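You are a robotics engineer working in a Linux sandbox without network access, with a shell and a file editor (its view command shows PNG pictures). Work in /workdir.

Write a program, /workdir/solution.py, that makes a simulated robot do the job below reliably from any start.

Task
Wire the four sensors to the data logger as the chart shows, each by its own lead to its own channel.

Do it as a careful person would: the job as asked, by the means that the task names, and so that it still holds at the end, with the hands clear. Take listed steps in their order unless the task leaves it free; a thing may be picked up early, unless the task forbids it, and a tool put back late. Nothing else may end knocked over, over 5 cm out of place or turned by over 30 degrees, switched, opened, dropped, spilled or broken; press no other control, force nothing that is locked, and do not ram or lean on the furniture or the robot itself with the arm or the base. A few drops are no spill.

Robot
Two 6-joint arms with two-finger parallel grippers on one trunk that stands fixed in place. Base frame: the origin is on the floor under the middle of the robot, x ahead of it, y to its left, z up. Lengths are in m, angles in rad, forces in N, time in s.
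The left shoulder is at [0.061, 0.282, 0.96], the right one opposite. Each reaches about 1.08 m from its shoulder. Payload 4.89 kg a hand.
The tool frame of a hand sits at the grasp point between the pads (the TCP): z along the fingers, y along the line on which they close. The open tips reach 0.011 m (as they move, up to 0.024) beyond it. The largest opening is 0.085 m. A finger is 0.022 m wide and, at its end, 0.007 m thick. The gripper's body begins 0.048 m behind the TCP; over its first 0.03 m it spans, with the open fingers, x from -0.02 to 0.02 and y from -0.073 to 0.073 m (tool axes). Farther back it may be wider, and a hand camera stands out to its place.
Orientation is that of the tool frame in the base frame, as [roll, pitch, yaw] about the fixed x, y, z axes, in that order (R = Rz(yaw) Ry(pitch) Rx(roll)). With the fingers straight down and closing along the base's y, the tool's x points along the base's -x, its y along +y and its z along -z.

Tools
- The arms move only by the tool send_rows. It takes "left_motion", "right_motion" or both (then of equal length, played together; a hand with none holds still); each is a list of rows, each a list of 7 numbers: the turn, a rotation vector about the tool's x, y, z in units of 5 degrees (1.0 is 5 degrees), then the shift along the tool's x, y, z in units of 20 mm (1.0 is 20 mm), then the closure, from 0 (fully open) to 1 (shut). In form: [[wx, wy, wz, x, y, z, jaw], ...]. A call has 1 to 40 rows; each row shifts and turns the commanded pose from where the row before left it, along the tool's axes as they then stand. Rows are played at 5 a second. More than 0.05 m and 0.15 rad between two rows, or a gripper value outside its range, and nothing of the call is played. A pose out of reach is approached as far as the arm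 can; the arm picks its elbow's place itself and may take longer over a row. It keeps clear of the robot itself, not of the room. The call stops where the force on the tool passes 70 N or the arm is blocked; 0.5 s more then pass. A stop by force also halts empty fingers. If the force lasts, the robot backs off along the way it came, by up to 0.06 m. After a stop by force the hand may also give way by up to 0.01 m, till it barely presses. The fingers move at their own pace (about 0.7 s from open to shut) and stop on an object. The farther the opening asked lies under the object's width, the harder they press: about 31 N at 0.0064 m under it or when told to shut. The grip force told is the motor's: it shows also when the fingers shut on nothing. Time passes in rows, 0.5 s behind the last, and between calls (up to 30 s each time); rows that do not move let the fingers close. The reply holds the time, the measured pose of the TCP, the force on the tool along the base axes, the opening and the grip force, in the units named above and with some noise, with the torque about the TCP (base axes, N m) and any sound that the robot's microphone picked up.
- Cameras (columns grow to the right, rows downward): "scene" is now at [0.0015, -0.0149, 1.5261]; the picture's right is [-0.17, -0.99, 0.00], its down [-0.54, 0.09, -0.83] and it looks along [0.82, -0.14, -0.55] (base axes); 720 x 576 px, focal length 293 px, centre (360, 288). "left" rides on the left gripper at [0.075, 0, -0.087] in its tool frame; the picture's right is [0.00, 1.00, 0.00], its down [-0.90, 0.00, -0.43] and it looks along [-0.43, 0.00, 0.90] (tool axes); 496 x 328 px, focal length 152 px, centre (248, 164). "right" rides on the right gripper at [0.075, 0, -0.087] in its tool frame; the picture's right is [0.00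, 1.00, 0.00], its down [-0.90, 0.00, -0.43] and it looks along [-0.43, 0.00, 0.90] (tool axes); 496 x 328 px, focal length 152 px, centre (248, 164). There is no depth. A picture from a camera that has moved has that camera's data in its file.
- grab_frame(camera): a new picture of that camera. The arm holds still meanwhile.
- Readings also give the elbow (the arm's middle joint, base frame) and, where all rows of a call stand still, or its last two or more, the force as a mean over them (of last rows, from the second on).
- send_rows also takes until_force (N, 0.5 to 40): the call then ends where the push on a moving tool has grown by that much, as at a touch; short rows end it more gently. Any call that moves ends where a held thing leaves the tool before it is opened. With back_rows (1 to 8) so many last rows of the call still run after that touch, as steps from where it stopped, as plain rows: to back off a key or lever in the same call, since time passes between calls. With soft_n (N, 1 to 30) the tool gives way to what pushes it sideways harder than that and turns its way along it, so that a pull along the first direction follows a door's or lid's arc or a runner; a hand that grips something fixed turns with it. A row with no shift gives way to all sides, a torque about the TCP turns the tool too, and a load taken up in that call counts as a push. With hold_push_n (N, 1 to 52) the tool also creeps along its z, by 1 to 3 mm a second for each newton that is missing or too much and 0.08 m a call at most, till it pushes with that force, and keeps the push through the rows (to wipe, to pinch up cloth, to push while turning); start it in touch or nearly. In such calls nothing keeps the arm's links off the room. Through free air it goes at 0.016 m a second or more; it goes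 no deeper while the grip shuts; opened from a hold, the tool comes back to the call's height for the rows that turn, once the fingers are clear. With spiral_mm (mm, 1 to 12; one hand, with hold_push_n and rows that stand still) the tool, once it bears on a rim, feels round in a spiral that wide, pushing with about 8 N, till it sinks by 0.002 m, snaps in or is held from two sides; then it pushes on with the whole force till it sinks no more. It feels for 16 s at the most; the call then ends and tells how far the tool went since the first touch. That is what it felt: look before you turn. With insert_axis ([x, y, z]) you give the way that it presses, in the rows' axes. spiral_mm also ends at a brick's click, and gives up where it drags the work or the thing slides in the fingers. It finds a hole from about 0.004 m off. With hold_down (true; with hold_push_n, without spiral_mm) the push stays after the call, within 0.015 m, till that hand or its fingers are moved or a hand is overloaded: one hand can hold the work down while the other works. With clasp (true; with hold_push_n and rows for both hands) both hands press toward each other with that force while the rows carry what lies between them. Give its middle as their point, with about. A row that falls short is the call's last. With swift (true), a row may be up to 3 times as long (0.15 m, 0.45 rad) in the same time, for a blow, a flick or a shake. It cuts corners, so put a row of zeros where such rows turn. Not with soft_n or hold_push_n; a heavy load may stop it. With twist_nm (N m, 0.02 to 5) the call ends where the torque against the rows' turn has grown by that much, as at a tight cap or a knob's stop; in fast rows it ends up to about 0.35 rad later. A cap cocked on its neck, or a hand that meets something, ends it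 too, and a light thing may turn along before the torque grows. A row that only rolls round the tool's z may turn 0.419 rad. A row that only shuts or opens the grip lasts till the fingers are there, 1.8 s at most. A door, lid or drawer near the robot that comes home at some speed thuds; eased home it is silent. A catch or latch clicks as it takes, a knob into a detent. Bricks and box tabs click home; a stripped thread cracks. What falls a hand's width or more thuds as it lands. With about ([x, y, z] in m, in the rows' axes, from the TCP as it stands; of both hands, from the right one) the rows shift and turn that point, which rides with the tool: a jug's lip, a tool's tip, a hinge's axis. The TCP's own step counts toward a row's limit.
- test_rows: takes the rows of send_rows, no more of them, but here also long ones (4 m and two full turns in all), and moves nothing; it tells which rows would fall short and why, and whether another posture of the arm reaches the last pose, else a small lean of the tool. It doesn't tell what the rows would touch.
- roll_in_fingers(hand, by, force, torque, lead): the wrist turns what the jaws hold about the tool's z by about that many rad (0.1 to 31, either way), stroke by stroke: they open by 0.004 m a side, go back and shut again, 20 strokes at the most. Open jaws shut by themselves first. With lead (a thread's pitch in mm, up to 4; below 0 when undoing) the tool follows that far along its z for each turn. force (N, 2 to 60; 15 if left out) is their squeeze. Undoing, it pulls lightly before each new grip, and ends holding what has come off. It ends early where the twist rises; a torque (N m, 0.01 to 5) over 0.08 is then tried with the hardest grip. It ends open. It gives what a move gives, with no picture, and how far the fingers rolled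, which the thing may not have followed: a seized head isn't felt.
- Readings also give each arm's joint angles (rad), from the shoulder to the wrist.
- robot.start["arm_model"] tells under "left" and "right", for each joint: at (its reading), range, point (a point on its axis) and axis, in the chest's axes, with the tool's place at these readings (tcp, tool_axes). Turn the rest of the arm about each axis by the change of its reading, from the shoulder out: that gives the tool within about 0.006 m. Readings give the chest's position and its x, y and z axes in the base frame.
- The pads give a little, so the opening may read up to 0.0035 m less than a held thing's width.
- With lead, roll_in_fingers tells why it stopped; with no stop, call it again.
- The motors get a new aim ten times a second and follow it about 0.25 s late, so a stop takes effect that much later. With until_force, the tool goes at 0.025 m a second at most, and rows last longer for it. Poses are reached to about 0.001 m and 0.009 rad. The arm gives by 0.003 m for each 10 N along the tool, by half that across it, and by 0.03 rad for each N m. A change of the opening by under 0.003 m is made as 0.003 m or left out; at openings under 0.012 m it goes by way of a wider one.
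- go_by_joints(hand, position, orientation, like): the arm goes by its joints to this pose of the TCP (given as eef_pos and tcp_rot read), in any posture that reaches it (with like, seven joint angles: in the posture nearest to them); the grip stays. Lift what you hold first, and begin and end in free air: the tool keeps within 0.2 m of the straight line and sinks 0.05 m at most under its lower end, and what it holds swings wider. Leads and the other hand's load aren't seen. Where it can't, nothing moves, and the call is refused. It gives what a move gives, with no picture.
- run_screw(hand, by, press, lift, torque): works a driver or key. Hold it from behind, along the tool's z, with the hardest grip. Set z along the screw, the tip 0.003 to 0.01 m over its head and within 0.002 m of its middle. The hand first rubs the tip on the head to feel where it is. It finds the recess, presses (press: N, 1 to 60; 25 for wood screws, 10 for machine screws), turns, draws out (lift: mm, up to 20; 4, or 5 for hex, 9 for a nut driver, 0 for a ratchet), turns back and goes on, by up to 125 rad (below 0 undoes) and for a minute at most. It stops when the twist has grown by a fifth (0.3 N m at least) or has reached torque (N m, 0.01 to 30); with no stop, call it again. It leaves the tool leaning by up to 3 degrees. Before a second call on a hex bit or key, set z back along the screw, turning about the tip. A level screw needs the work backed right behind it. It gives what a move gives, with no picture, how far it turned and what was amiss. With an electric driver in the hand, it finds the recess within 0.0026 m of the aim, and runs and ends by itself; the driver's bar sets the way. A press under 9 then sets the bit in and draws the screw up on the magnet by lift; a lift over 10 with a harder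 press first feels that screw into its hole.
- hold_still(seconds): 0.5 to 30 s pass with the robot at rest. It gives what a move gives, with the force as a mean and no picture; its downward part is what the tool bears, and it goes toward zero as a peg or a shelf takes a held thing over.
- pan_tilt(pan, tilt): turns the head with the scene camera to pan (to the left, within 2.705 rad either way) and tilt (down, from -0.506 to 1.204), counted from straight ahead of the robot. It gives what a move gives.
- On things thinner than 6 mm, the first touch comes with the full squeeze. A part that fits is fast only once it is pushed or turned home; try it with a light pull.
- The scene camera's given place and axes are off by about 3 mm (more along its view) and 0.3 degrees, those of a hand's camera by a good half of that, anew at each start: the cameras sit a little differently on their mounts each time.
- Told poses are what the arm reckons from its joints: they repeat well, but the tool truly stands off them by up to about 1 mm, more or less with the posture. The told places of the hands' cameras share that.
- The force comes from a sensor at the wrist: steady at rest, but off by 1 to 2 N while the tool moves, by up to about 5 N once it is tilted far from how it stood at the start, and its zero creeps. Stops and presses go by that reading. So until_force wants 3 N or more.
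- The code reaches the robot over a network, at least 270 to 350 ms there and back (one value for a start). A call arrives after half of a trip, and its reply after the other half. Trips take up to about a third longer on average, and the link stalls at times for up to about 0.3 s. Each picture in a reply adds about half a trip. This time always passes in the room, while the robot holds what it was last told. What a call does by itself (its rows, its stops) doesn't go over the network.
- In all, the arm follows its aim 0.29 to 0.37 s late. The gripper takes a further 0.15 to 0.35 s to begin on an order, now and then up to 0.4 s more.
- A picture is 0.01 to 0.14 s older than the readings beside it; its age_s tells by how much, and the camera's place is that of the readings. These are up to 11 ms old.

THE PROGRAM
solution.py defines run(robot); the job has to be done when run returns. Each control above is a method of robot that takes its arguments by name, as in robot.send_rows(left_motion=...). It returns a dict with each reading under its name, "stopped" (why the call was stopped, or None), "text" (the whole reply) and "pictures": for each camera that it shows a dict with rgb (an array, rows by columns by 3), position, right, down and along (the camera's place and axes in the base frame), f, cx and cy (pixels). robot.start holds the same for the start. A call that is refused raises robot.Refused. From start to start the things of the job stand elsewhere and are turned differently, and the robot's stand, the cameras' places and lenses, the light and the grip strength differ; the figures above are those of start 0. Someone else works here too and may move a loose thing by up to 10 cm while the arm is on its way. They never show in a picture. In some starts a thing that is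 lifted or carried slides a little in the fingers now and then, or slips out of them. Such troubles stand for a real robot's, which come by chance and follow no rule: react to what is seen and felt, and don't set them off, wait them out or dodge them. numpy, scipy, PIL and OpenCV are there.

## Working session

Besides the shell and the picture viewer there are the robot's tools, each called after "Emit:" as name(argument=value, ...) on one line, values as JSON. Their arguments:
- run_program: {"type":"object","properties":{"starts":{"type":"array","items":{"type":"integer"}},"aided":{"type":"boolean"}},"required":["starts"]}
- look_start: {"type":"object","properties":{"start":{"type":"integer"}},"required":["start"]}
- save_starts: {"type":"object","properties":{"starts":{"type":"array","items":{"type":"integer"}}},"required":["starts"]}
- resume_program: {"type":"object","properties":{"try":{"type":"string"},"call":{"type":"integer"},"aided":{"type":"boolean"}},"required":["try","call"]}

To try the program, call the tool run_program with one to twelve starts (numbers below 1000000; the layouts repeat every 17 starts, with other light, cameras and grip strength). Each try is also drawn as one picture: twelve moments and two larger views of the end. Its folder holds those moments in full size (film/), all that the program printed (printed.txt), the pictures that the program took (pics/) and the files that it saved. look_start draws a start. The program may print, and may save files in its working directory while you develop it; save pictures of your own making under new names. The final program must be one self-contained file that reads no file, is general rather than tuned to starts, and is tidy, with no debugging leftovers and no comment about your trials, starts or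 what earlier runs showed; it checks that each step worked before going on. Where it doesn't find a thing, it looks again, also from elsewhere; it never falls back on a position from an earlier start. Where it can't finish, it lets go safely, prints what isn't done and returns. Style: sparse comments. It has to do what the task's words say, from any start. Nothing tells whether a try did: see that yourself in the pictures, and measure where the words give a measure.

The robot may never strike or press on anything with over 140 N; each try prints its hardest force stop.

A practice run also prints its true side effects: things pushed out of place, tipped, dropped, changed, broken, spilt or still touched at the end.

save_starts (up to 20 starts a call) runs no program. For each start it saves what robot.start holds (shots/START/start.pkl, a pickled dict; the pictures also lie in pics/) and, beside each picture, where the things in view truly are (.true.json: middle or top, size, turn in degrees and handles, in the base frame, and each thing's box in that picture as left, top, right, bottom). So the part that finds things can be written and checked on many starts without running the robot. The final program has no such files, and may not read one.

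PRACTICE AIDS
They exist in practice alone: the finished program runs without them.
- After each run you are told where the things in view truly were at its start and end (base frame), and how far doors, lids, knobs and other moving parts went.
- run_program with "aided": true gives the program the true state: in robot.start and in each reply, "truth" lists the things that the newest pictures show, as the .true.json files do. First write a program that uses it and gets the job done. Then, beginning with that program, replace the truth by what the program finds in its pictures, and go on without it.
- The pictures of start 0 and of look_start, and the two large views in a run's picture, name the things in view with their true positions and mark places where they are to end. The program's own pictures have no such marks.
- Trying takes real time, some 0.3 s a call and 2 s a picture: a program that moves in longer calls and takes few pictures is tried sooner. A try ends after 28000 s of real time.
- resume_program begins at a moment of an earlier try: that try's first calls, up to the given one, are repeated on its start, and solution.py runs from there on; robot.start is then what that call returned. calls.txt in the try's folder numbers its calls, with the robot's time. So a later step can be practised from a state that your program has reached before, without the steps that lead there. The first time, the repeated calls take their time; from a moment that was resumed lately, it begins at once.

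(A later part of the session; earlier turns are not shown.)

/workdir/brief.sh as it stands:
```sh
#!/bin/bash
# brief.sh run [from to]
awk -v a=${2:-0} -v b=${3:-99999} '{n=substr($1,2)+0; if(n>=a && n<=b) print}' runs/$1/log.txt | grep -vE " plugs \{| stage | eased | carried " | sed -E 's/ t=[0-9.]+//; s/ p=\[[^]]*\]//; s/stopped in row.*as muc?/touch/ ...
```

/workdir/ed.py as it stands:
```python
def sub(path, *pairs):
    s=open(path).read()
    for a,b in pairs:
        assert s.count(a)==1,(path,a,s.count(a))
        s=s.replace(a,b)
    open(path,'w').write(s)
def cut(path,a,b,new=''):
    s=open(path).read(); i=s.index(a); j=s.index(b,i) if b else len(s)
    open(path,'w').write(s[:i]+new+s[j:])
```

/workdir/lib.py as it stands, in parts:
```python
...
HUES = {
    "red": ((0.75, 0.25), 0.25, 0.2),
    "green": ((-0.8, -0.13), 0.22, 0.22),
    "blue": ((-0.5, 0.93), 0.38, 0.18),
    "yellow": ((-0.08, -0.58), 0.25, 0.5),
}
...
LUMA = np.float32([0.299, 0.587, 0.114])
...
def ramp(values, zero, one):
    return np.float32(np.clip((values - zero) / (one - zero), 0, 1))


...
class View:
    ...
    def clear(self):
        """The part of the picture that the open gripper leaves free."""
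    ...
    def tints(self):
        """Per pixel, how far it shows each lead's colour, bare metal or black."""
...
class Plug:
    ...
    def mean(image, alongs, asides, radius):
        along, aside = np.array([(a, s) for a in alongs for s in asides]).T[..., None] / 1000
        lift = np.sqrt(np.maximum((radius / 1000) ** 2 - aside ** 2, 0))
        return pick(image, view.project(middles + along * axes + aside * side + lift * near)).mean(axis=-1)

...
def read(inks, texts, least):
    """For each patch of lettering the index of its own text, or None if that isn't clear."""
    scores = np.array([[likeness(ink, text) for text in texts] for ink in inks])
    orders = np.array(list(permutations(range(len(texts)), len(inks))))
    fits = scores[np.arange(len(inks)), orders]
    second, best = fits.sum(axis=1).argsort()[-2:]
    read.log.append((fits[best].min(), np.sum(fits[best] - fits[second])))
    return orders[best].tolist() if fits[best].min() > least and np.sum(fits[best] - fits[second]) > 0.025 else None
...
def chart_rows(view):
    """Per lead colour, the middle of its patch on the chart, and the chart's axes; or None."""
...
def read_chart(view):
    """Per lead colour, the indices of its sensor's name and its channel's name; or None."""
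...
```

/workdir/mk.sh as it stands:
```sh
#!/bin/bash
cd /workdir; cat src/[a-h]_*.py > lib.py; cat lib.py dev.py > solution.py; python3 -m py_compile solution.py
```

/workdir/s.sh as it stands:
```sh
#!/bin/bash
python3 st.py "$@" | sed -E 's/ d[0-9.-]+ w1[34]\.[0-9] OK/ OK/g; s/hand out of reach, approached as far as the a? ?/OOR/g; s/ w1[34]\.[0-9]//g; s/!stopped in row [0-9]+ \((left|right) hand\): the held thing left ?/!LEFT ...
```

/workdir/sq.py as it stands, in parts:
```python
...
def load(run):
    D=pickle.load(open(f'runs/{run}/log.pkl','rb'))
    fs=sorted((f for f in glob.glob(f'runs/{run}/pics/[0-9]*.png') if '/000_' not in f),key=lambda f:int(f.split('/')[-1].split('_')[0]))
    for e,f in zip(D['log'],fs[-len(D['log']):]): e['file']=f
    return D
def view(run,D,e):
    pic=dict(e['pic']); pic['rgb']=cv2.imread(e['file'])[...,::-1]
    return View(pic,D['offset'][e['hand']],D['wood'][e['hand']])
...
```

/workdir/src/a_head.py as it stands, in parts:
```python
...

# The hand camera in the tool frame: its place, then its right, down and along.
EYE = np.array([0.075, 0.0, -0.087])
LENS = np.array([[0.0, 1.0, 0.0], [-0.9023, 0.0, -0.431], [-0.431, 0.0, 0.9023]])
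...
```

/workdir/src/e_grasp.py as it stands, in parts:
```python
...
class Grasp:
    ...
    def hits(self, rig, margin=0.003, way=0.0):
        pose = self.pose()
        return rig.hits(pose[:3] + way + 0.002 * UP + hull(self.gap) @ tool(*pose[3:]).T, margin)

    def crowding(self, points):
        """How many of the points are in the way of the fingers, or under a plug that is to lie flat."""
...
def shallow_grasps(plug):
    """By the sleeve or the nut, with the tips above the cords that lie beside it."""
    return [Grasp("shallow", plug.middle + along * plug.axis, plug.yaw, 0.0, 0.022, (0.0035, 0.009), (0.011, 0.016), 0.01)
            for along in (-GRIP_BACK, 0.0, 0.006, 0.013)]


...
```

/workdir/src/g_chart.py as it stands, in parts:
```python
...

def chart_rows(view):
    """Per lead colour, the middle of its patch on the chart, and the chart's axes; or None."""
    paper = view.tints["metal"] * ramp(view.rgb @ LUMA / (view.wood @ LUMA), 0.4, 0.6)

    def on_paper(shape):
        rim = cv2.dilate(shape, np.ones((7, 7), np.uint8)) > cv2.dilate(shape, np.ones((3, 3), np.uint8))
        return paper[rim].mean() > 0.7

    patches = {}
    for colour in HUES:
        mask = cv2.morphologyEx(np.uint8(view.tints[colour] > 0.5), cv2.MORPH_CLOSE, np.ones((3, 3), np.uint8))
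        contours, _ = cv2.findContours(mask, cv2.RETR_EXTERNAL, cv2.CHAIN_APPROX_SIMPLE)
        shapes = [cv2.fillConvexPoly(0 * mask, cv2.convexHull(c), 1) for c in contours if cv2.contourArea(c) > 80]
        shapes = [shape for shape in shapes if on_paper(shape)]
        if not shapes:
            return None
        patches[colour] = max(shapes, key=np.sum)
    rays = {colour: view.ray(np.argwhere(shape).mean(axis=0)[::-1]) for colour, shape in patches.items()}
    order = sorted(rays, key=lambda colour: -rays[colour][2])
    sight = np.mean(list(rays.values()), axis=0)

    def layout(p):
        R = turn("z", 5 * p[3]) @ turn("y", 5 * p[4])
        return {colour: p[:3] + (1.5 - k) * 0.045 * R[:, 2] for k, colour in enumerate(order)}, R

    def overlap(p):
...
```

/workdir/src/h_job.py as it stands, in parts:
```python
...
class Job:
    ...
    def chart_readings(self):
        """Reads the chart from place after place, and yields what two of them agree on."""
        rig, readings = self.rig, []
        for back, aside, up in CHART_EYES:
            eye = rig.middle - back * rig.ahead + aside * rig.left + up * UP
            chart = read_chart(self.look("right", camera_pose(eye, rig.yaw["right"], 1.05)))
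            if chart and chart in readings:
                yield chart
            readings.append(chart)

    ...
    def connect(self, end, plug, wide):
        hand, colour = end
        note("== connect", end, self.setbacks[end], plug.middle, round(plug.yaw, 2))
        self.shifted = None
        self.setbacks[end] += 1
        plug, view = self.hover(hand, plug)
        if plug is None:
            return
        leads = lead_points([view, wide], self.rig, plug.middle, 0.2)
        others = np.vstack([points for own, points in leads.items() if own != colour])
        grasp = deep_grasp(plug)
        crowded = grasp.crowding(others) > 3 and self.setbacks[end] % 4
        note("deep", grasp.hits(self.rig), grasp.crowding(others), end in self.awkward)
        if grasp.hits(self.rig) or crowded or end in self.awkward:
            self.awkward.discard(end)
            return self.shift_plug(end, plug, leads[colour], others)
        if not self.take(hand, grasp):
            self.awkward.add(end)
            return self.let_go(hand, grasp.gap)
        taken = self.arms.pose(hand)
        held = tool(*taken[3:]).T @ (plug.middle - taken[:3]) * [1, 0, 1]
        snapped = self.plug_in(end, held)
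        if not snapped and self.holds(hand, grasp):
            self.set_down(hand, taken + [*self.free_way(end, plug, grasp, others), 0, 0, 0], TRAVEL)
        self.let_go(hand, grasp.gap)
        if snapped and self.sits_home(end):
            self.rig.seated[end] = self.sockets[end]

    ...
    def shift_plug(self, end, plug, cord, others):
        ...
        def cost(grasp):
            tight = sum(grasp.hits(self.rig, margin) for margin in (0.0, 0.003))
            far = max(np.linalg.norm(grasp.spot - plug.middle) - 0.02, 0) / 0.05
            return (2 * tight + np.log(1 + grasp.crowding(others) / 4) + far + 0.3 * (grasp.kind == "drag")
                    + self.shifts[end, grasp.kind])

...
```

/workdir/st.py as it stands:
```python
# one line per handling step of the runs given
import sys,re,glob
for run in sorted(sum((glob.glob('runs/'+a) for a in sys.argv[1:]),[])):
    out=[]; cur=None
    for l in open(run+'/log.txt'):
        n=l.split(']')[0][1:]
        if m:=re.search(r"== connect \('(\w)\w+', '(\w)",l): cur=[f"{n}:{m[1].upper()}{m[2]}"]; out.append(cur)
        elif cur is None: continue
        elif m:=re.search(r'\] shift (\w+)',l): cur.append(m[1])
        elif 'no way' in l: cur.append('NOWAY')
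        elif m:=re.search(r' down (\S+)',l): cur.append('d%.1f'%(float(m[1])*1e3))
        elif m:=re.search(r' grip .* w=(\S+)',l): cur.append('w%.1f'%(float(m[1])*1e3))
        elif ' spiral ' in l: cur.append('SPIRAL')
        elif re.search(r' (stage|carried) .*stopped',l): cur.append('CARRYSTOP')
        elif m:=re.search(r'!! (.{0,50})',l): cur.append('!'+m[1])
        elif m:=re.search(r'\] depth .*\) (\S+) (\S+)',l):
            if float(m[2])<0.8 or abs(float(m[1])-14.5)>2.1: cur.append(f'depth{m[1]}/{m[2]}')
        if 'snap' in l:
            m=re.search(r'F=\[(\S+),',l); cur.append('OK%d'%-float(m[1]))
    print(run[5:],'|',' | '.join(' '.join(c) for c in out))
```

View /workdir/v/a.png

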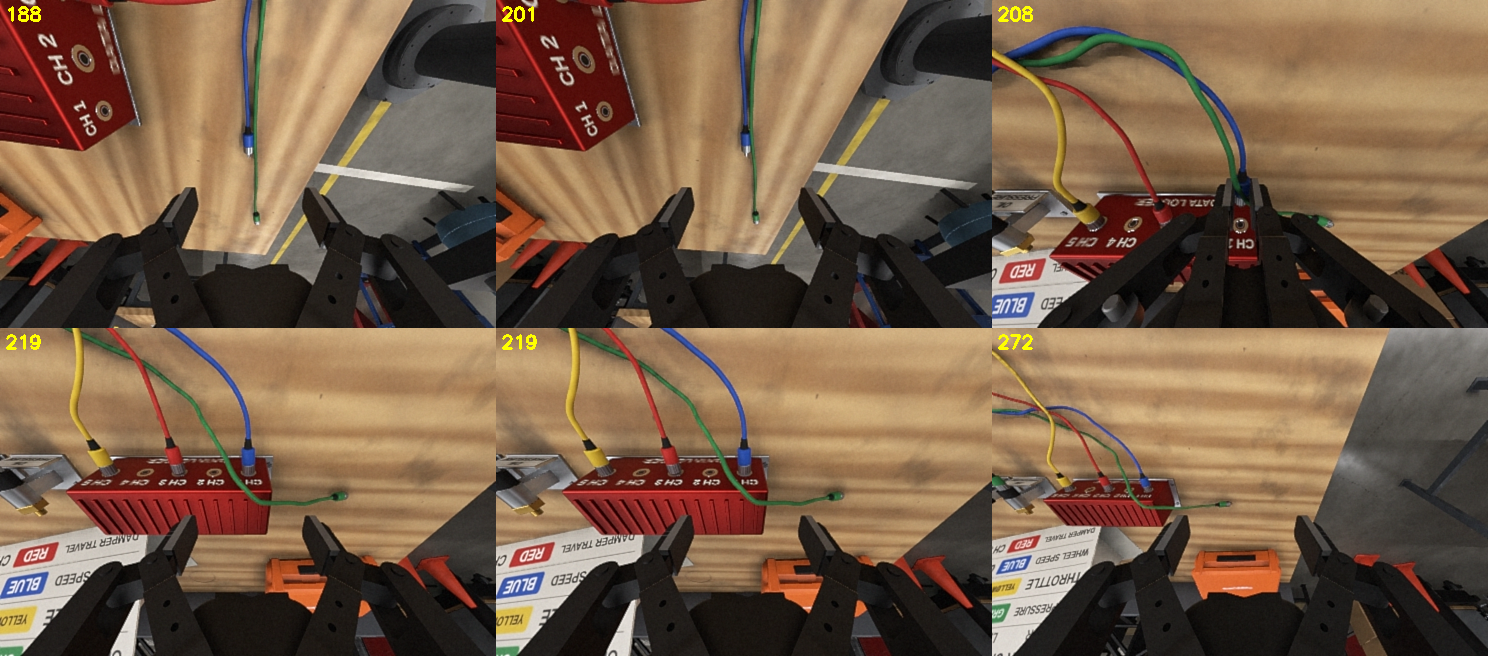

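```bash
cd /workdir; python3 - <<'E'
import glob,re,numpy as np
np.set_printoptions(precision=1,suppress=True,linewidth=200)
T=[];H=[]
for run in sorted(glob.glob('runs/01[1-37]_*')+glob.glob('runs/016_*')):
    for l in open(run+'/log.txt'):
        if m:=re.search(r'truth - held \[(.*?)\] (\S+) (\S+)',l):
            v=np.array(m[1].split(),float); T.append(v)
            if np.abs(v).max()>3.2 or abs(float(m[2])-90)>6: print(run,l.strip())
        if m:=re.search(r'\] hover \[(.*?)\] (\S+)',l):
            v=np.array(m[1].split(),float); H.append(np.linalg.norm(v))
            if H[-1]>0.012 and 'start20' not in run: print(run,l.strip())
T=np.array(T); print(len(T),T.mean(0),T.std(0),len(H))
E
awk '{n=substr($1,2)+0; if(n>=191 && n<=197) print}' runs/017_start20/log.txt | cut -c1-200; ./brief.sh 017_start22 0 41 | head; ./brief.sh 017_start32 0 35 | head; ./brief.sh 017_start22 65 76
```

```text
runs/012_start6 [191]    truth - held [0.4 0.3 1.5] 97 -123.0
runs/016_start1 [220]    truth - held [-0.9 -0.  -3.3] 90 -89.0
252 [ 0.4 -0.1  0.6] [0.9 0.6 0.9] 436
[191]   down 0.0030 t=474.4 p=[0.7642 0.2116 0.7665] F=[-0.1, 0.2, 0.2] w=0.0224 g=0.0
[192]   grip t=481.9 p=[0.7639 0.2108 0.772 ] F=[-6.8, 0.4, 13.2] w=0.0148 g=12.4
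[193]   carried t=485.2 p=[0.7893 0.2113 0.7812] F=[-0.2, -0.2, 0.2] w=0.0091 g=0.1
[6] offset {'left': array([0.0006,0.0022,0. ]),'right': array([-0.0014,-0.0007,0.002 ])}
[21] rig [0.8997 0.2065 0.7867] [ 0.8995 -0.1272 0.788 ] {'left': np.float64(-0.007129969780221623),'right': np.float64(0.00646839
[38] read [0.9 0.09 0.82 0.58 0.74 0.54 0.87 0.05 0.77 0.64 0.89 0.07]
[41] == connect left blue 0 [0.8694 0.3071 0.7457] 1.58
[6] offset {'left': array([ 0.0019,0.0001,-0.0002]),'right': array([ 0.0007,-0.0004,0.0015])}
[21] rig [0.9003 0.155 0.7867] [ 0.9002 -0.1784 0.7876] {'left': np.float64(-0.0007402539456926593),'right': np.float64(0.00258531
[32] read [0.89 0.06 0.77 0.55 0.72 0.54 0.9 0.07 0.79 0.69 0.93 0.08]
[35] == connect left green 0 [0.8757 0.242 0.7457] 1.51
[65] plugs (8,8)
[65] == connect right yellow 0 [ 0.8787 -0.2678 0.747 ] -1.76
[67] hover [-0.0002 -0.0022 0. ] -0.01 0.98
[67] deep True 0 False
[67] shift shallow 0 [-0.0026 -0.0127 0. ] [-0.0739 -0.0306 0. ]
[70] down 0.0179 F=[-2.1,0.4,-1.0] w=0.0215 touch
[75] plugs (8,8)
[75] == connect right yellow 1 [ 0.8784 -0.2676 0.747 ] -1.76
```

```bash
cd /workdir; cat > t15.py <<'E'
from sq import *
np.set_printoptions(precision=2,suppress=True,linewidth=200)
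allims=[]
for run in sorted(sum((glob.glob('runs/'+a) for a in sys.argv[1:]),[])):
    run=run[5:]; D=load(run); out=[]
    for e in D['log']:
        if 'chart_readings' in e['tags']:
            v=view(run,D,e); read.log.clear(); chart_rows.log=None
            r=read_chart(v); out.append(('Y' if r else 'n')+(f"{chart_rows.log[1]:.0f}" if chart_rows.log else '-')+' '+'/'.join(f'{x:.2f}' for x in np.ravel(read.log)))
            if not r: allims.append(v.rgb[::-1,::-1,::-1])
    print(run,' | '.join(out))
allims=allims[:9]
while len(allims)%3: allims.append(allims[0]*0)
if allims: cv2.imwrite('v/a.png',np.uint8(np.vstack([np.hstack(allims[k:k+3]) for k in range(0,len(allims),3)])))
E
python3 t15.py '016*' '017*'
```

```text
016_start1 Y90 0.77/0.65/0.86/0.05 | Y93 0.76/0.64/0.86/0.06
016_start10 Y95 0.80/0.75/0.89/0.06 | Y95 0.77/0.72/0.91/0.09
016_start13 Y94 0.78/0.74/0.92/0.07 | Y94 0.80/0.73/0.91/0.07
016_start14 Y93 0.82/0.68/0.70/0.07 | Y95 0.81/0.72/0.69/0.06
016_start16 Y89 0.80/0.68/0.90/0.07 | Y91 0.79/0.71/0.91/0.08
016_start7 Y93 0.60/0.50/0.91/0.07 | n95 0.82/0.71 | Y92 0.78/0.67/0.92/0.06
017_start17 Y93 0.74/0.63/0.90/0.08 | Y94 0.77/0.67/0.90/0.07
017_start20 Y91 0.81/0.70/0.89/0.08 | Y93 0.80/0.70/0.90/0.05
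017_start22 n-  | Y87 0.74/0.54/0.87/0.05 | n-  | n-  | n-  | n-  | n-  | Y93 0.77/0.64/0.89/0.07
017_start23 Y95 0.81/0.74/0.91/0.10 | Y95 0.80/0.71/0.92/0.08
017_start25 Y91 0.81/0.72/0.90/0.08 | Y94 0.81/0.73/0.88/0.05
017_start28 Y93 0.83/0.77/0.89/0.07 | n94  | Y92 0.80/0.68/0.89/0.08
017_start29 Y94 0.78/0.71/0.92/0.08 | Y96 0.78/0.71/0.91/0.06
017_start30 Y93 0.78/0.70/0.91/0.08 | Y94 0.79/0.74/0.91/0.07
017_start32 n-  | Y89 0.72/0.54/0.90/0.07 | n72  | n-  | Y92 0.79/0.69/0.93/0.08
```

View /workdir/v/a.png

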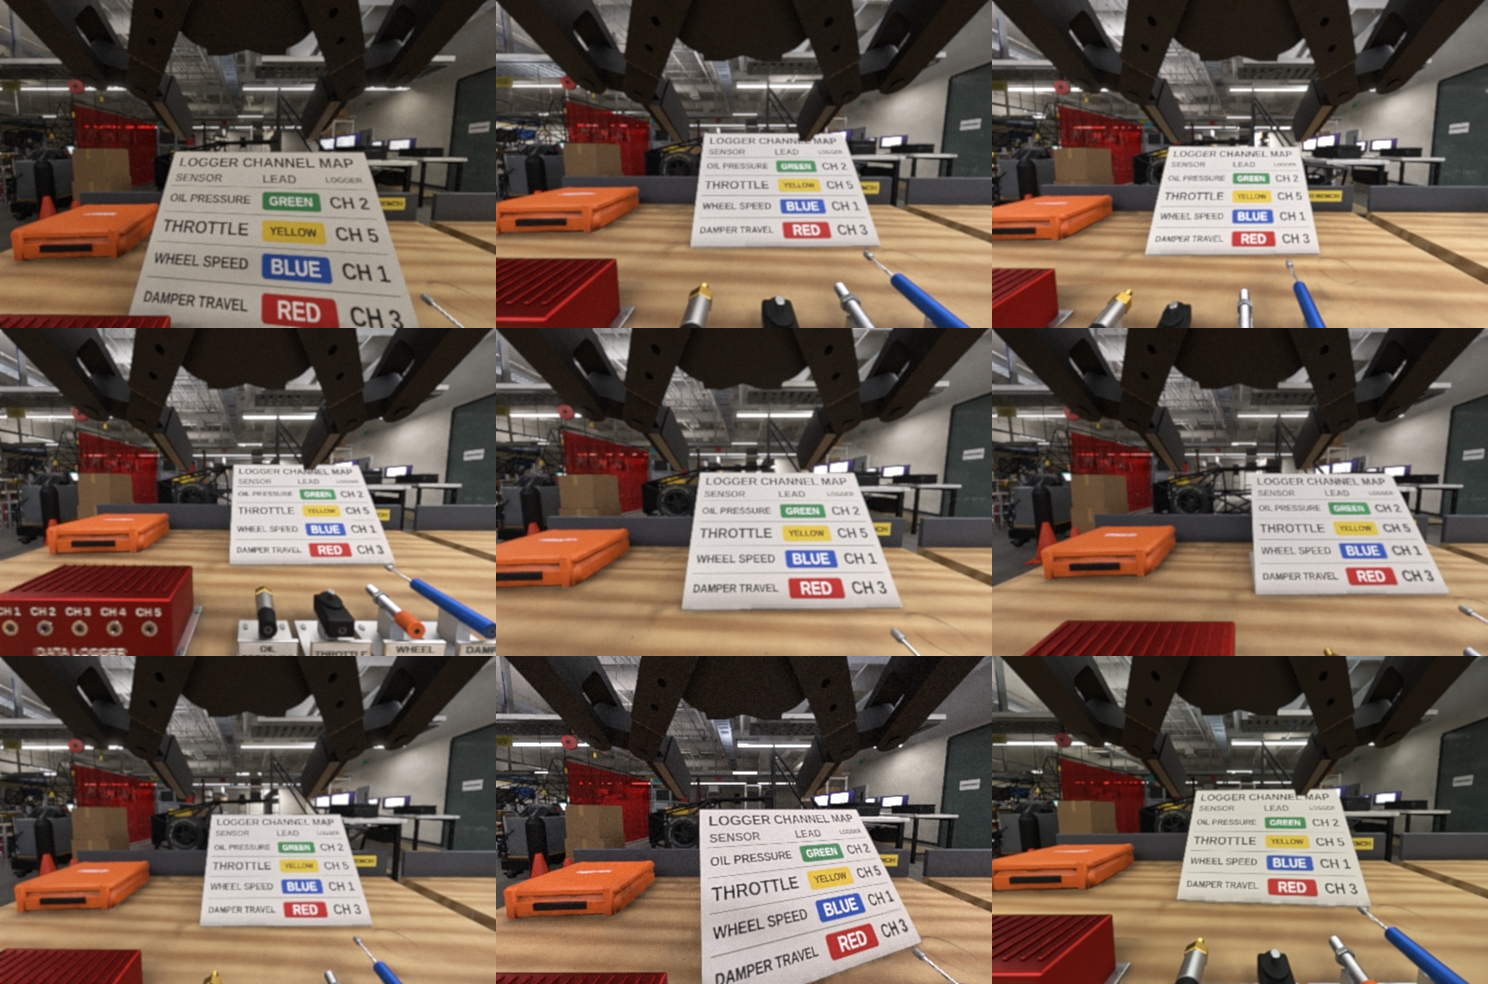

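```bash
cd /workdir; cat > t17.py <<'E'
from sq import *
np.set_printoptions(precision=2,suppress=True,linewidth=200)
ims=[]
for run,k in (('017_start22',0),('017_start22',4),('017_start32',0)):
    D=load(run); e=[e for e in D['log'] if 'chart_readings' in e['tags']][k]; v=view(run,D,e); print(v.wood)
    paper = v.tints["metal"] * ramp(v.rgb @ LUMA / (v.wood @ LUMA), 0.4, 0.6)
    col=np.dstack([v.tints['blue'],v.tints['green']+v.tints['yellow'],v.tints['red']+v.tints['yellow']])*255
    f=lambda x: cv2.resize(np.clip(x,0,255).astype(np.uint8)[::-1,::-1][120:300,170:430],None,fx=1.9,fy=1.9,interpolation=cv2.INTER_NEAREST)
    ims.append(np.hstack([f(v.rgb[...,::-1]),f(col),f(np.dstack([paper*255]*3))]))
cv2.imwrite('v/a.png',np.vstack(ims))
E
python3 t17.py
```

```text
[193. 155. 114.]
[193. 155. 114.]
[188. 151. 103.]
```

View /workdir/v/a.png

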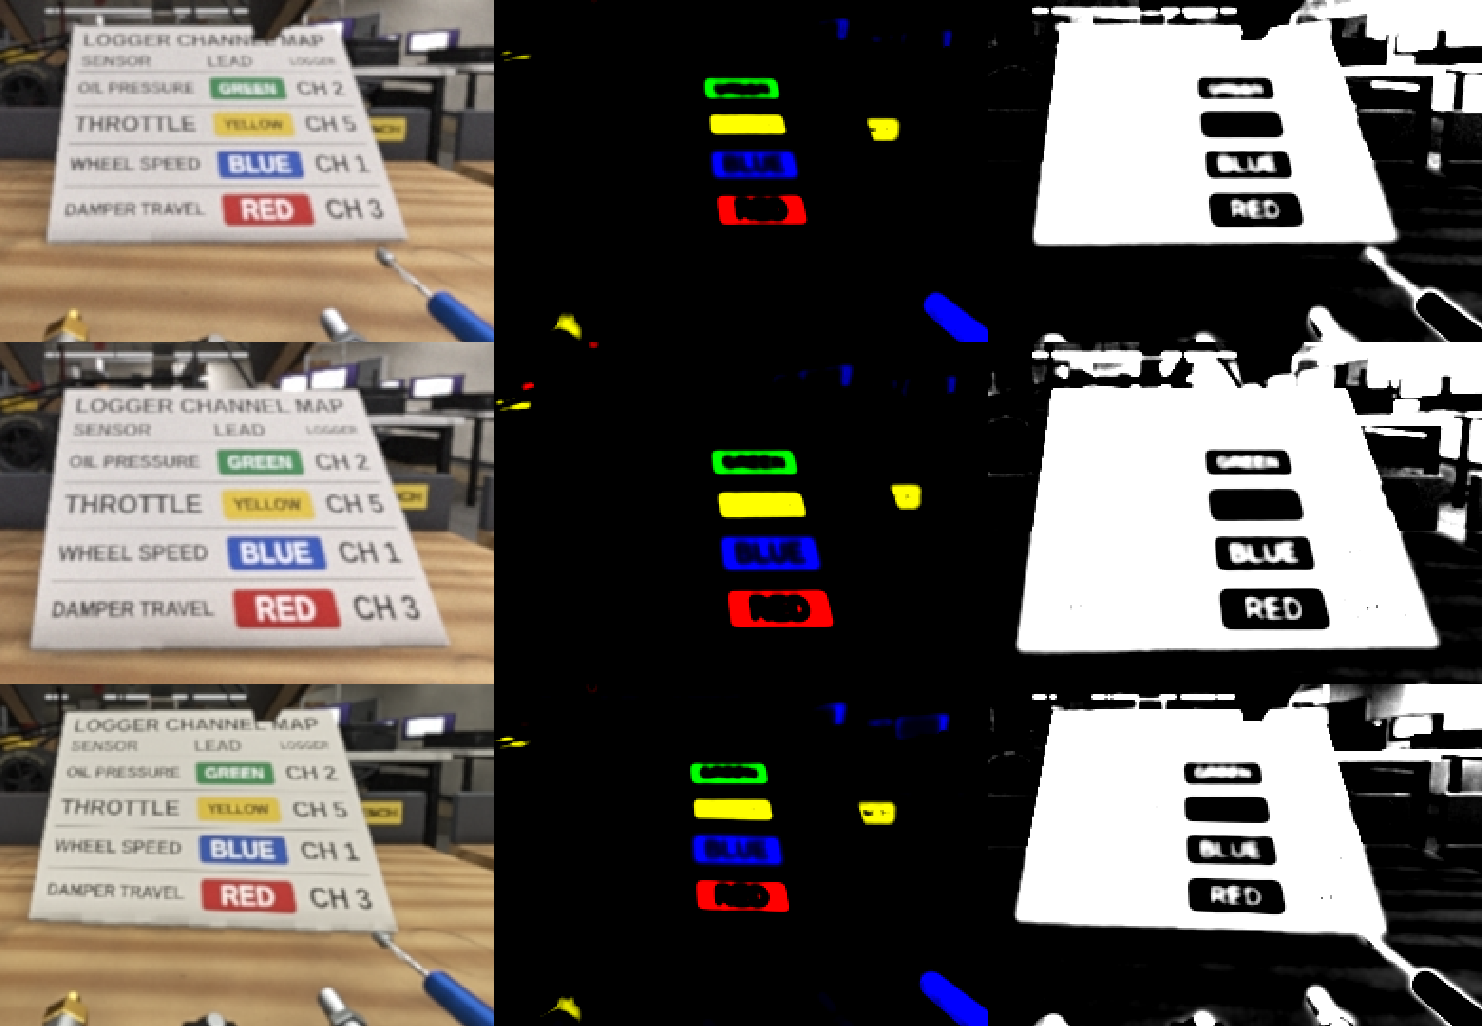

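```bash
cd /workdir; python3 - <<'E'
from ed import *
cut('src/g_chart.py','def chart_rows','    rays = {colour','''def chart_patches(view):
    """Per lead colour, the mask of the patch of that colour on white paper; or None."""
    paper = view.tints["metal"] * ramp(view.rgb @ LUMA / (view.wood @ LUMA), 0.4, 0.6)
    holes = np.uint8(paper < 0.3)

    def on_paper(shape):
        rim = cv2.dilate(shape, np.ones((7, 7), np.uint8)) > cv2.dilate(shape, np.ones((3, 3), np.uint8))
        return paper[rim].mean() > 0.7

    contours, _ = cv2.findContours(holes, cv2.RETR_LIST, cv2.CHAIN_APPROX_SIMPLE)
    shapes = [cv2.fillConvexPoly(0 * holes, cv2.convexHull(c), 1) for c in contours if 80 < cv2.contourArea(c) < 5000]
    patches = {colour: [shape for shape in shapes if view.tints[colour][shape > 0].mean() > 0.15 and on_paper(shape)]
               for colour in HUES}
    return {colour: max(found, key=np.sum) for colour, found in patches.items()} if all(patches.values()) else None


def chart_rows(view):
    """Per lead colour, the middle of its patch on the chart, and the chart's axes; or None."""
    patches = chart_patches(view)
    if patches is None:
        return None
''')
E
./mk.sh; python3 t15.py '016*' '017*'
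```

```text
016_start1 Y92 0.81/0.68/0.85/0.03 | Y93 0.78/0.62/0.86/0.06
016_start10 Y94 0.78/0.76/0.87/0.07 | Y93 0.79/0.71/0.90/0.07
016_start13 Y93 0.78/0.73/0.92/0.08 | Y93 0.76/0.67/0.92/0.08
016_start14 n54  | Y94 0.80/0.69/0.69/0.09
016_start16 Y94 0.79/0.66/0.89/0.08 | Y96 0.80/0.70/0.91/0.08
016_start7 Y95 0.59/0.47/0.91/0.06 | n94 0.82/0.71 | Y93 0.79/0.68/0.92/0.09
017_start17 Y97 0.78/0.70/0.89/0.05 | Y96 0.79/0.72/0.91/0.08
017_start20 Y93 0.81/0.68/0.89/0.08 | Y94 0.80/0.68/0.89/0.04
017_start22 Y92 0.74/0.55/0.86/0.05 | Y94 0.73/0.55/0.88/0.03 | n-  | n-  | Y94 0.78/0.66/0.90/0.06 | n92 0.77/0.60/0.84/0.02 | Y91 0.71/0.52/0.85/0.05 | Y94 0.78/0.63/0.89/0.06
017_start23 Y96 0.81/0.70/0.91/0.08 | Y95 0.77/0.68/0.91/0.06
017_start25 Y93 0.80/0.69/0.90/0.09 | Y94 0.80/0.67/0.90/0.05
017_start28 Y94 0.80/0.71/0.89/0.09 | n94  | Y94 0.80/0.66/0.89/0.07
017_start29 Y96 0.79/0.72/0.92/0.11 | Y94 0.78/0.72/0.91/0.07
017_start30 Y95 0.77/0.74/0.90/0.06 | Y93 0.80/0.70/0.91/0.06
017_start32 Y94 0.76/0.62/0.90/0.08 | Y93 0.78/0.64/0.91/0.09 | Y95 0.73/0.55/0.89/0.06 | n-  | Y94 0.81/0.67/0.91/0.07
```

```bash
cd /workdir; python3 - <<'E'
import glob,re
out=[]
for run in sorted(glob.glob('runs/01[1-367]_*')):
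    for l in open(run+'/log.txt'):
        if m:=re.search(r'\[(\d+)\] deep False (\d+)',l):
            if int(m[2]): out.append((int(m[2]),run[5:].replace('_start','/')+':'+m[1]))
print(' '.join(f'{a}({b})' if a<25 else str(a) for a,b in sorted(out)))
E
```

```text
1(011/4:125) 1(016/13:224) 1(016/7:172) 1(017/25:31) 2(017/30:257) 3(013/15:217) 4(017/23:154) 6(011/0:158) 7(016/13:114) 11(012/7:329) 12(013/16:41) 15(013/11:92) 16(011/3:122) 17(013/13:81) 18(016/16:65) 19(016/10:140) 20(017/29:42) 22(016/10:164) 24(012/8:189) 25 25 27 27 28 28 30 30 31 31 32 32 33 33 36 42 42 43 43 45 48 49 50 53 55 59 60 62 64 65 69 84 96 106 119 119 120 137 160 174 186 187 241
```

```bash
cd /workdir; python3 - <<'E'
from ed import *
sub('src/e_grasp.py',('0.022, (0.0035, 0.009), (0.011, 0.016), 0.01)','0.022, (0.0053, 0.0095), (0.011, 0.016), 0.01)'))
sub('src/h_job.py',
 ('crowded = grasp.crowding(others) > 3 and self.setbacks[end] % 4','crowded = grasp.crowding(others) > 3 * self.setbacks[end]'),
 ('tight = sum(grasp.hits(self.rig, margin) for margin in (0.0, 0.003))','tight = grasp.hits(self.rig, 0.003) + 2 * grasp.hits(self.rig, 0.0)'),
 ('return (2 * tight + np.log','return (1.5 * tight + np.log'),
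)
cut('src/a_head.py','CHART_EYES','\n# The hand camera in the tool','''CHART_EYES = ((0.11, -0.07, 0.165), (0.09, 0.0, 0.22), (0.06, -0.07, 0.2), (0.07, -0.14, 0.24),
              (0.1, 0.08, 0.2), (0.14, -0.07, 0.24), (0.1, -0.18, 0.2), (0.14, 0.0, 0.165))
''')
E
./mk.sh; sed -n 20,36p src/a_head.py
```

```text
BENCH = 0.74
STROKE, PAD = 0.085, 0.022
TRAVEL = 0.115
PITCH = 0.21
GRIP_BACK = 0.006
GIVE = np.array([0.0002, 0.00017, 0.0003])
STEPS = 26

# Where the hand camera reads the chart from: back from the rig, to its left, and up.
CHART_EYES = ((0.11, -0.07, 0.165), (0.09, 0.0, 0.22), (0.06, -0.07, 0.2), (0.07, -0.14, 0.24),
              (0.1, 0.08, 0.2), (0.14, -0.07, 0.24), (0.1, -0.18, 0.2), (0.14, 0.0, 0.165))

# The hand camera in the tool frame: its place, then its right, down and along.
EYE = np.array([0.075, 0.0, -0.087])
LENS = np.array([[0.0, 1.0, 0.0], [-0.9023, 0.0, -0.431], [-0.431, 0.0, 0.9023]])

# A plug along its axis, measured from its middle: from, to, radius at either end.
```

Emit:
run_program(starts=[37,18,19,21,24,26,27,31,33])

```text
start 37: the program ran to its end; ended at 778 s after 315 calls; force stops 0; side effects: none; picture: runs/018_start37/film.png
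truly, at the start (base frame, m): green lead middle [0.843, -0.017, 0.744]; green plug middle [0.8, 0.298, 0.747], turned 6.0 degrees; green plug middle [0.87, -0.334, 0.747], turned -173.0 degrees; yellow lead middle [0.815, -0.161, 0.743]; yellow plug middle [0.77, 0.153, 0.747], turned 19.0 degrees; yellow plug middle [0.826, -0.481, 0.747], turned -178.0 degrees; blue lead middle [0.873, -0.092, 0.744]; blue plug middle [0.829, 0.223, 0.747], turned 11.0 degrees; blue plug middle [0.893, -0.409, 0.747], turned -174.0 degrees; red lead middle [0.735, -0.134, 0.743]; red plug middle [0.73, 0.187, 0.747], turned -180.0 degrees; red plug middle [0.74, -0.455, 0.747], turned -179.0 degrees
truly, at the end (base frame, m): green lead middle [0.784, 0.049, 0.76]; green plug middle [0.884, 0.143, 0.788], turned -91.0 degrees; green plug middle [0.886, -0.106, 0.788], turned 93.0 degrees; yellow lead middle [0.731, -0.085, 0.758]; yellow plug middle [0.885, 0.027, 0.788], turned 74.0 degrees; yellow plug middle [0.884, -0.187, 0.788], turned -84.0 degrees; blue lead middle [0.771, -0.051, 0.759]; blue plug middle [0.884, 0.183, 0.788], turned -95.0 degrees; blue plug middle [0.886, -0.269, 0.788], turned 95.0 degrees; red lead middle [0.769, -0.114, 0.759]; red plug middle [0.885, 0.104, 0.787], turned 4.0 degrees; red plug middle [0.885, -0.351, 0.788], turned -95.0 degrees
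OIL PRESSURE: green lead to CH 2
THROTTLE: yellow lead to CH 5
WHEEL SPEED: blue lead to CH 1
DAMPER TRAVEL: red lead to CH 3
seated 8 setbacks 6

start 18: the program ran to its end; ended at 699 s after 282 calls; force stops 0; side effects: none; picture: runs/018_start18/film.png
truly, at the start (base frame, m): green lead middle [0.807, -0.064, 0.743]; green plug middle [0.781, 0.255, 0.747], turned -176.0 degrees; green plug middle [0.833, -0.383, 0.747], turned -175.0 degrees; yellow lead middle [0.711, -0.076, 0.743]; yellow plug middle [0.697, 0.244, 0.747], turned -178.0 degrees; yellow plug middle [0.724, -0.397, 0.747], turned 180.0 degrees; blue lead middle [0.802, -0.165, 0.744]; blue plug middle [0.805, 0.156, 0.747], turned -176.0 degrees; blue plug middle [0.798, -0.486, 0.747], turned 0.0 degrees; red lead middle [0.657, -0.175, 0.743]; red plug middle [0.653, 0.146, 0.747], turned 180.0 degrees; red plug middle [0.66, -0.496, 0.747], turned -180.0 degrees
truly, at the end (base frame, m): green lead middle [0.779, -0.009, 0.76]; green plug middle [0.836, 0.094, 0.788], turned -91.0 degrees; green plug middle [0.834, -0.155, 0.788], turned -71.0 degrees; yellow lead middle [0.726, -0.09, 0.762]; yellow plug middle [0.834, -0.023, 0.788], turned 60.0 degrees; yellow plug middle [0.836, -0.237, 0.788], turned -89.0 degrees; blue lead middle [0.732, -0.107, 0.76]; blue plug middle [0.836, 0.133, 0.788], turned -93.0 degrees; blue plug middle [0.836, -0.319, 0.788], turned -98.0 degrees; red lead middle [0.717, -0.171, 0.761]; red plug middle [0.836, 0.055, 0.788], turned -1.0 degrees; red plug middle [0.834, -0.401, 0.788], turned -87.0 degrees
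OIL PRESSURE: green lead to CH 2
THROTTLE: yellow lead to CH 5
WHEEL SPEED: blue lead to CH 1
DAMPER TRAVEL: red lead to CH 3
seated 8 setbacks 3

start 19: the program ran to its end; ended at 736 s after 322 calls; force stops 0; side effects: none; picture: runs/018_start19/film.png
truly, at the start (base frame, m): green lead middle [0.792, -0.01, 0.743]; green plug middle [0.761, 0.308, 0.747], turned -166.0 degrees; green plug middle [0.798, -0.33, 0.747], turned 179.0 degrees; yellow lead middle [0.817, 0.116, 0.744]; yellow plug middle [0.786, 0.433, 0.747], turned -169.0 degrees; yellow plug middle [0.886, -0.192, 0.747], turned 20.0 degrees; blue lead middle [0.856, 0.046, 0.743]; blue plug middle [0.846, 0.361, 0.747], turned 1.0 degrees; blue plug middle [0.862, -0.266, 0.747], turned -165.0 degrees; red lead middle [0.719, 0.068, 0.743]; red plug middle [0.708, 0.389, 0.747], turned -179.0 degrees; red plug middle [0.731, -0.252, 0.747], turned -178.0 degrees
truly, at the end (base frame, m): green lead middle [0.735, 0.091, 0.759]; green plug middle [0.886, 0.243, 0.787], turned -18.0 degrees; green plug middle [0.886, -0.005, 0.788], turned -91.0 degrees; yellow lead middle [0.751, 0.073, 0.761]; yellow plug middle [0.885, 0.127, 0.788], turned 89.0 degrees; yellow plug middle [0.885, -0.087, 0.787], turned 66.0 degrees; blue lead middle [0.77, 0.057, 0.759]; blue plug middle [0.886, 0.282, 0.788], turned -46.0 degrees; blue plug middle [0.885, -0.169, 0.788], turned -88.0 degrees; red lead middle [0.766, -0.02, 0.765]; red plug middle [0.886, 0.205, 0.788], turned -1.0 degrees; red plug middle [0.885, -0.251, 0.788], turned -97.0 degrees
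OIL PRESSURE: green lead to CH 2
THROTTLE: yellow lead to CH 5
WHEEL SPEED: blue lead to CH 1
DAMPER TRAVEL: red lead to CH 3
seated 8 setbacks 7

start 21: the program ran to its end; ended at 570 s after 242 calls; force stops 0; side effects: none; picture: runs/018_start21/film.png
truly, at the start (base frame, m): green lead middle [0.743, 0.039, 0.743]; green plug middle [0.761, 0.356, 0.747], turned -2.0 degrees; green plug middle [0.644, -0.248, 0.747], turned 156.0 degrees; yellow lead middle [0.702, -0.056, 0.744]; yellow plug middle [0.697, 0.264, 0.747], turned -171.0 degrees; yellow plug middle [0.715, -0.375, 0.747], turned -2.0 degrees; blue lead middle [0.803, 0.075, 0.743]; blue plug middle [0.828, 0.395, 0.747], turned -4.0 degrees; blue plug middle [0.778, -0.245, 0.747], turned 172.0 degrees; red lead middle [0.637, 0.007, 0.743]; red plug middle [0.651, 0.327, 0.747], turned 0.0 degrees; red plug middle [0.627, -0.314, 0.747], turned -176.0 degrees
truly, at the end (base frame, m): green lead middle [0.683, 0.085, 0.758]; green plug middle [0.836, 0.194, 0.788], turned -33.0 degrees; green plug middle [0.836, -0.055, 0.788], turned -90.0 degrees; yellow lead middle [0.68, -0.049, 0.761]; yellow plug middle [0.835, 0.077, 0.787], turned 99.0 degrees; yellow plug middle [0.834, -0.138, 0.788], turned 88.0 degrees; blue lead middle [0.72, 0.013, 0.758]; blue plug middle [0.836, 0.233, 0.788], turned -56.0 degrees; blue plug middle [0.835, -0.219, 0.788], turned -87.0 degrees; red lead middle [0.716, -0.072, 0.766]; red plug middle [0.835, 0.154, 0.788], turned 31.0 degrees; red plug middle [0.836, -0.301, 0.788], turned -89.0 degrees
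OIL PRESSURE: green lead to CH 2
THROTTLE: yellow lead to CH 5
WHEEL SPEED: blue lead to CH 1
DAMPER TRAVEL: red lead to CH 3
seated 8 setbacks 0

start 24: the program ran to its end; ended at 797 s after 331 calls; force stops 0; side effects: none; picture: runs/018_start24/film.png
truly, at the start (base frame, m): green lead middle [0.852, -0.043, 0.743]; green plug middle [0.813, 0.276, 0.747], turned -79.0 degrees; green plug middle [0.892, -0.361, 0.747], turned -173.0 degrees; yellow lead middle [0.713, 0.099, 0.743]; yellow plug middle [0.735, 0.419, 0.747], turned 176.0 degrees; yellow plug middle [0.689, -0.221, 0.747], turned 173.0 degrees; blue lead middle [0.816, 0.03, 0.743]; blue plug middle [0.825, 0.35, 0.747], turned -1.0 degrees; blue plug middle [0.809, -0.291, 0.747], turned 36.0 degrees; red lead middle [0.787, -0.07, 0.744]; red plug middle [0.86, 0.233, 0.747], turned 160.0 degrees; red plug middle [0.8, -0.387, 0.747], turned 6.0 degrees
truly, at the end (base frame, m): green lead middle [0.738, 0.103, 0.758]; green plug middle [0.886, 0.244, 0.788], turned 9.0 degrees; green plug middle [0.884, -0.005, 0.788], turned -93.0 degrees; yellow lead middle [0.728, 0.045, 0.758]; yellow plug middle [0.885, 0.127, 0.788], turned 69.0 degrees; yellow plug middle [0.884, -0.087, 0.787], turned -95.0 degrees; blue lead middle [0.769, 0.059, 0.758]; blue plug middle [0.885, 0.283, 0.788], turned -59.0 degrees; blue plug middle [0.885, -0.169, 0.788], turned -91.0 degrees; red lead middle [0.764, -0.019, 0.766]; red plug middle [0.886, 0.204, 0.788], turned 94.0 degrees; red plug middle [0.885, -0.251, 0.788], turned 92.0 degrees
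OIL PRESSURE: green lead to CH 2
THROTTLE: yellow lead to CH 5
WHEEL SPEED: blue lead to CH 1
DAMPER TRAVEL: red lead to CH 3
seated 8 setbacks 7

start 26: the program ran to its end; ended at 594 s after 249 calls; force stops 0; side effects: none; picture: runs/018_start26/film.png
truly, at the start (base frame, m): green lead middle [0.785, 0.009, 0.743]; green plug middle [0.761, 0.325, 0.747], turned -3.0 degrees; green plug middle [0.808, -0.309, 0.747], turned -175.0 degrees; yellow lead middle [0.786, -0.048, 0.744]; yellow plug middle [0.803, 0.265, 0.747], turned 11.0 degrees; yellow plug middle [0.757, -0.365, 0.747], turned 177.0 degrees; blue lead middle [0.85, -0.035, 0.743]; blue plug middle [0.845, 0.285, 0.747], turned 1.0 degrees; blue plug middle [0.855, -0.356, 0.747], turned 169.0 degrees; red lead middle [0.702, 0.034, 0.743]; red plug middle [0.692, 0.354, 0.747], turned -179.0 degrees; red plug middle [0.712, -0.287, 0.747], turned -178.0 degrees
truly, at the end (base frame, m): green lead middle [0.736, -0.02, 0.758]; green plug middle [0.885, 0.143, 0.787], turned -31.0 degrees; green plug middle [0.884, -0.106, 0.787], turned -102.0 degrees; yellow lead middle [0.754, -0.037, 0.761]; yellow plug middle [0.884, 0.027, 0.788], turned 104.0 degrees; yellow plug middle [0.886, -0.187, 0.788], turned 90.0 degrees; blue lead middle [0.77, -0.041, 0.76]; blue plug middle [0.885, 0.182, 0.788], turned 105.0 degrees; blue plug middle [0.886, -0.269, 0.788], turned -84.0 degrees; red lead middle [0.768, -0.119, 0.763]; red plug middle [0.884, 0.104, 0.787], turned 4.0 degrees; red plug middle [0.885, -0.351, 0.788], turned -90.0 degrees
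OIL PRESSURE: green lead to CH 2
THROTTLE: yellow lead to CH 5
WHEEL SPEED: blue lead to CH 1
DAMPER TRAVEL: red lead to CH 3
seated 8 setbacks 1

start 27: the program ran to its end; ended at 682 s after 288 calls; force stops 0; side effects: none; picture: runs/018_start27/film.png
truly, at the start (base frame, m): green lead middle [0.755, 0.013, 0.743]; green plug middle [0.792, 0.332, 0.747], turned 173.0 degrees; green plug middle [0.719, -0.306, 0.747], turned 173.0 degrees; yellow lead middle [0.723, -0.063, 0.743]; yellow plug middle [0.749, 0.257, 0.747], turned 174.0 degrees; yellow plug middle [0.688, -0.381, 0.747], turned -24.0 degrees; blue lead middle [0.81, -0.097, 0.743]; blue plug middle [0.801, 0.223, 0.747], turned 2.0 degrees; blue plug middle [0.819, -0.418, 0.747], turned 19.0 degrees; red lead middle [0.688, -0.141, 0.743]; red plug middle [0.671, 0.179, 0.747], turned 17.0 degrees; red plug middle [0.706, -0.461, 0.747], turned -179.0 degrees
truly, at the end (base frame, m): green lead middle [0.719, 0.001, 0.758]; green plug middle [0.836, 0.144, 0.788], turned 73.0 degrees; green plug middle [0.835, -0.105, 0.788], turned -84.0 degrees; yellow lead middle [0.686, -0.043, 0.757]; yellow plug middle [0.834, 0.027, 0.788], turned 96.0 degrees; yellow plug middle [0.835, -0.187, 0.787], turned 97.0 degrees; blue lead middle [0.725, -0.041, 0.758]; blue plug middle [0.836, 0.182, 0.788], turned 41.0 degrees; blue plug middle [0.836, -0.269, 0.788], turned -94.0 degrees; red lead middle [0.718, -0.12, 0.762]; red plug middle [0.836, 0.104, 0.788], turned 63.0 degrees; red plug middle [0.835, -0.351, 0.788], turned -89.0 degrees
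OIL PRESSURE: green lead to CH 2
THROTTLE: yellow lead to CH 5
WHEEL SPEED: blue lead to CH 1
DAMPER TRAVEL: red lead to CH 3
seated 8 setbacks 4

start 31: the program ran to its end; ended at 741 s after 316 calls; force stops 0; side effects: none; picture: runs/018_start31/film.png
truly, at the start (base frame, m): green lead middle [0.803, -0.052, 0.744]; green plug middle [0.829, 0.258, 0.747], turned 10.0 degrees; green plug middle [0.737, -0.36, 0.747], turned 179.0 degrees; yellow lead middle [0.8, -0.044, 0.743]; yellow plug middle [0.763, 0.271, 0.747], turned -1.0 degrees; yellow plug middle [0.811, -0.355, 0.747], turned -10.0 degrees; blue lead middle [0.775, -0.088, 0.744]; blue plug middle [0.739, 0.23, 0.747], turned 2.0 degrees; blue plug middle [0.797, -0.406, 0.747], turned 175.0 degrees; red lead middle [0.694, -0.153, 0.743]; red plug middle [0.675, 0.167, 0.747], turned -177.0 degrees; red plug middle [0.712, -0.473, 0.747], turned -177.0 degrees; channel chart middle [1.061, -0.282, 0.873], turned -93.0 degrees
truly, at the end (base frame, m): green lead middle [0.762, -0.046, 0.76]; green plug middle [0.836, 0.094, 0.788], turned -113.0 degrees; green plug middle [0.835, -0.156, 0.788], turned -89.0 degrees; yellow lead middle [0.805, -0.127, 0.756]; yellow plug middle [0.836, -0.023, 0.788], turned -108.0 degrees; yellow plug middle [0.836, -0.237, 0.788], turned -90.0 degrees; blue lead middle [0.718, -0.085, 0.758]; blue plug middle [0.836, 0.133, 0.788], turned -86.0 degrees; blue plug middle [0.836, -0.319, 0.788], turned -93.0 degrees; red lead middle [0.717, -0.171, 0.761]; red plug middle [0.835, 0.054, 0.787], turned -38.0 degrees; red plug middle [0.835, -0.401, 0.788], turned -95.0 degrees; channel chart middle [1.061, -0.282, 0.873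], turned -93.0 degrees
OIL PRESSURE: green lead to CH 2
THROTTLE: yellow lead to CH 5
WHEEL SPEED: blue lead to CH 1
DAMPER TRAVEL: red lead to CH 3
seated 8 setbacks 6

start 33: the program ran to its end; ended at 651 s after 278 calls; force stops 0; side effects: none; picture: runs/018_start33/film.png
truly, at the start (base frame, m): green lead middle [0.648, 0.09, 0.743]; green plug middle [0.669, 0.41, 0.747], turned 170.0 degrees; green plug middle [0.629, -0.23, 0.747], turned 175.0 degrees; yellow lead middle [0.737, 0.116, 0.743]; yellow plug middle [0.757, 0.432, 0.747], turned -175.0 degrees; yellow plug middle [0.706, -0.201, 0.747], turned -9.0 degrees; blue lead middle [0.76, 0.073, 0.744]; blue plug middle [0.709, 0.382, 0.747], turned 177.0 degrees; blue plug middle [0.814, -0.238, 0.747], turned 9.0 degrees; red lead middle [0.695, -0.015, 0.744]; red plug middle [0.638, 0.301, 0.747], turned -162.0 degrees; red plug middle [0.747, -0.331, 0.747], turned 10.0 degrees
truly, at the end (base frame, m): green lead middle [0.68, 0.102, 0.759]; green plug middle [0.836, 0.244, 0.788], turned -40.0 degrees; green plug middle [0.836, -0.005, 0.788], turned -103.0 degrees; yellow lead middle [0.72, 0.08, 0.763]; yellow plug middle [0.835, 0.127, 0.788], turned 122.0 degrees; yellow plug middle [0.835, -0.087, 0.788], turned 90.0 degrees; blue lead middle [0.718, 0.054, 0.758]; blue plug middle [0.835, 0.282, 0.787], turned 80.0 degrees; blue plug middle [0.836, -0.169, 0.788], turned -90.0 degrees; red lead middle [0.718, -0.015, 0.76]; red plug middle [0.836, 0.205, 0.788], turned 85.0 degrees; red plug middle [0.835, -0.251, 0.788], turned -89.0 degrees
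OIL PRESSURE: green lead to CH 2
THROTTLE: yellow lead to CH 5
WHEEL SPEED: blue lead to CH 1
DAMPER TRAVEL: red lead to CH 3
seated 8 setbacks 3
```

```bash
cd /workdir; ./s.sh '018*' | sed -E 's/[0-9]+:[LR][rgby] OK[0-9]+ \| //g'; python3 -c "
import cv2; im=cv2.imread('/workdir/runs/018_start31/film.png'); print(im.shape)"
```

```text
018_start18 | 29:Rg drag d5.8 | 40:Rg d1.1 SPIRAL OK11 | 68:Lb drag d4.9 | 128:Ly pinch d0.7 w3.1 | 192:Ry OK20 depth12.0/1.0 | 217:Rb OK19 depth12.0/0.99 | 242:Rr OK16 depth12.0/0.87 depth13.0/0.79 depth12.0/0.99
018_start19 | 29:Ry drag d5.2 | 40:Ry shallow d5.0 | 100:Lg drag d3.7 | 111:Lg shallow d5.1 | 197:Rg d0.7 w18.9 | 209:Rb drag d5.4 | 244:Rg shallow d6.4 | 281:Rr OK16
018_start21 | 202:Rr OK10
018_start24 | 35:Lr drag d6.1 | 46:Lr drag d10.1 | 105:Lg shallow d5.9 | 143:Rg shallow d5.4 | 156:Rg drag d4.8 | 167:Rg pinch d0.2 w3.6 | 229:Rb pinch d0.6 w3.2 | 291:Rr OK17
018_start26 | 101:Rb drag d5.5 | 209:Rr OK12 depth17.0/0.84
018_start27 | 29:Lb shallow d5.0 | 137:Ry drag d8.8 | 148:Ry shallow d5.6 | 212:Rb drag d5.2 | 248:Rr OK15
018_start31 | 29:Ry drag d5.4 | 40:Ry shallow d4.7 | 53:Ly shallow d6.0 | 165:Rg drag d5.0 | 176:Rg shallow d5.2 | 214:Rb drag d5.1 | 275:Rr OK20
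018_start33 | 31:Lr shallow d4.9 | 44:Lr OK9 depth11.5/0.86 | 117:Ly OK10 depth11.5/0.88 | 165:Ry shallow d5.4 | 203:Rb drag d4.8 | 238:Rr OK11 depth12.0/0.81
018_start37 | 29:Rg drag d5.7 | 40:Rg d1.1 SPIRAL OK16 | 68:Rb shallow d6.3 | 153:Lb shallow d5.0 | 166:Lb pinch d-0.2 w4.1 | 180:Lb drag d8.4 | 191:Lb drag d6.6 | 274:Lb OK14
(1000, 1280, 3)
```

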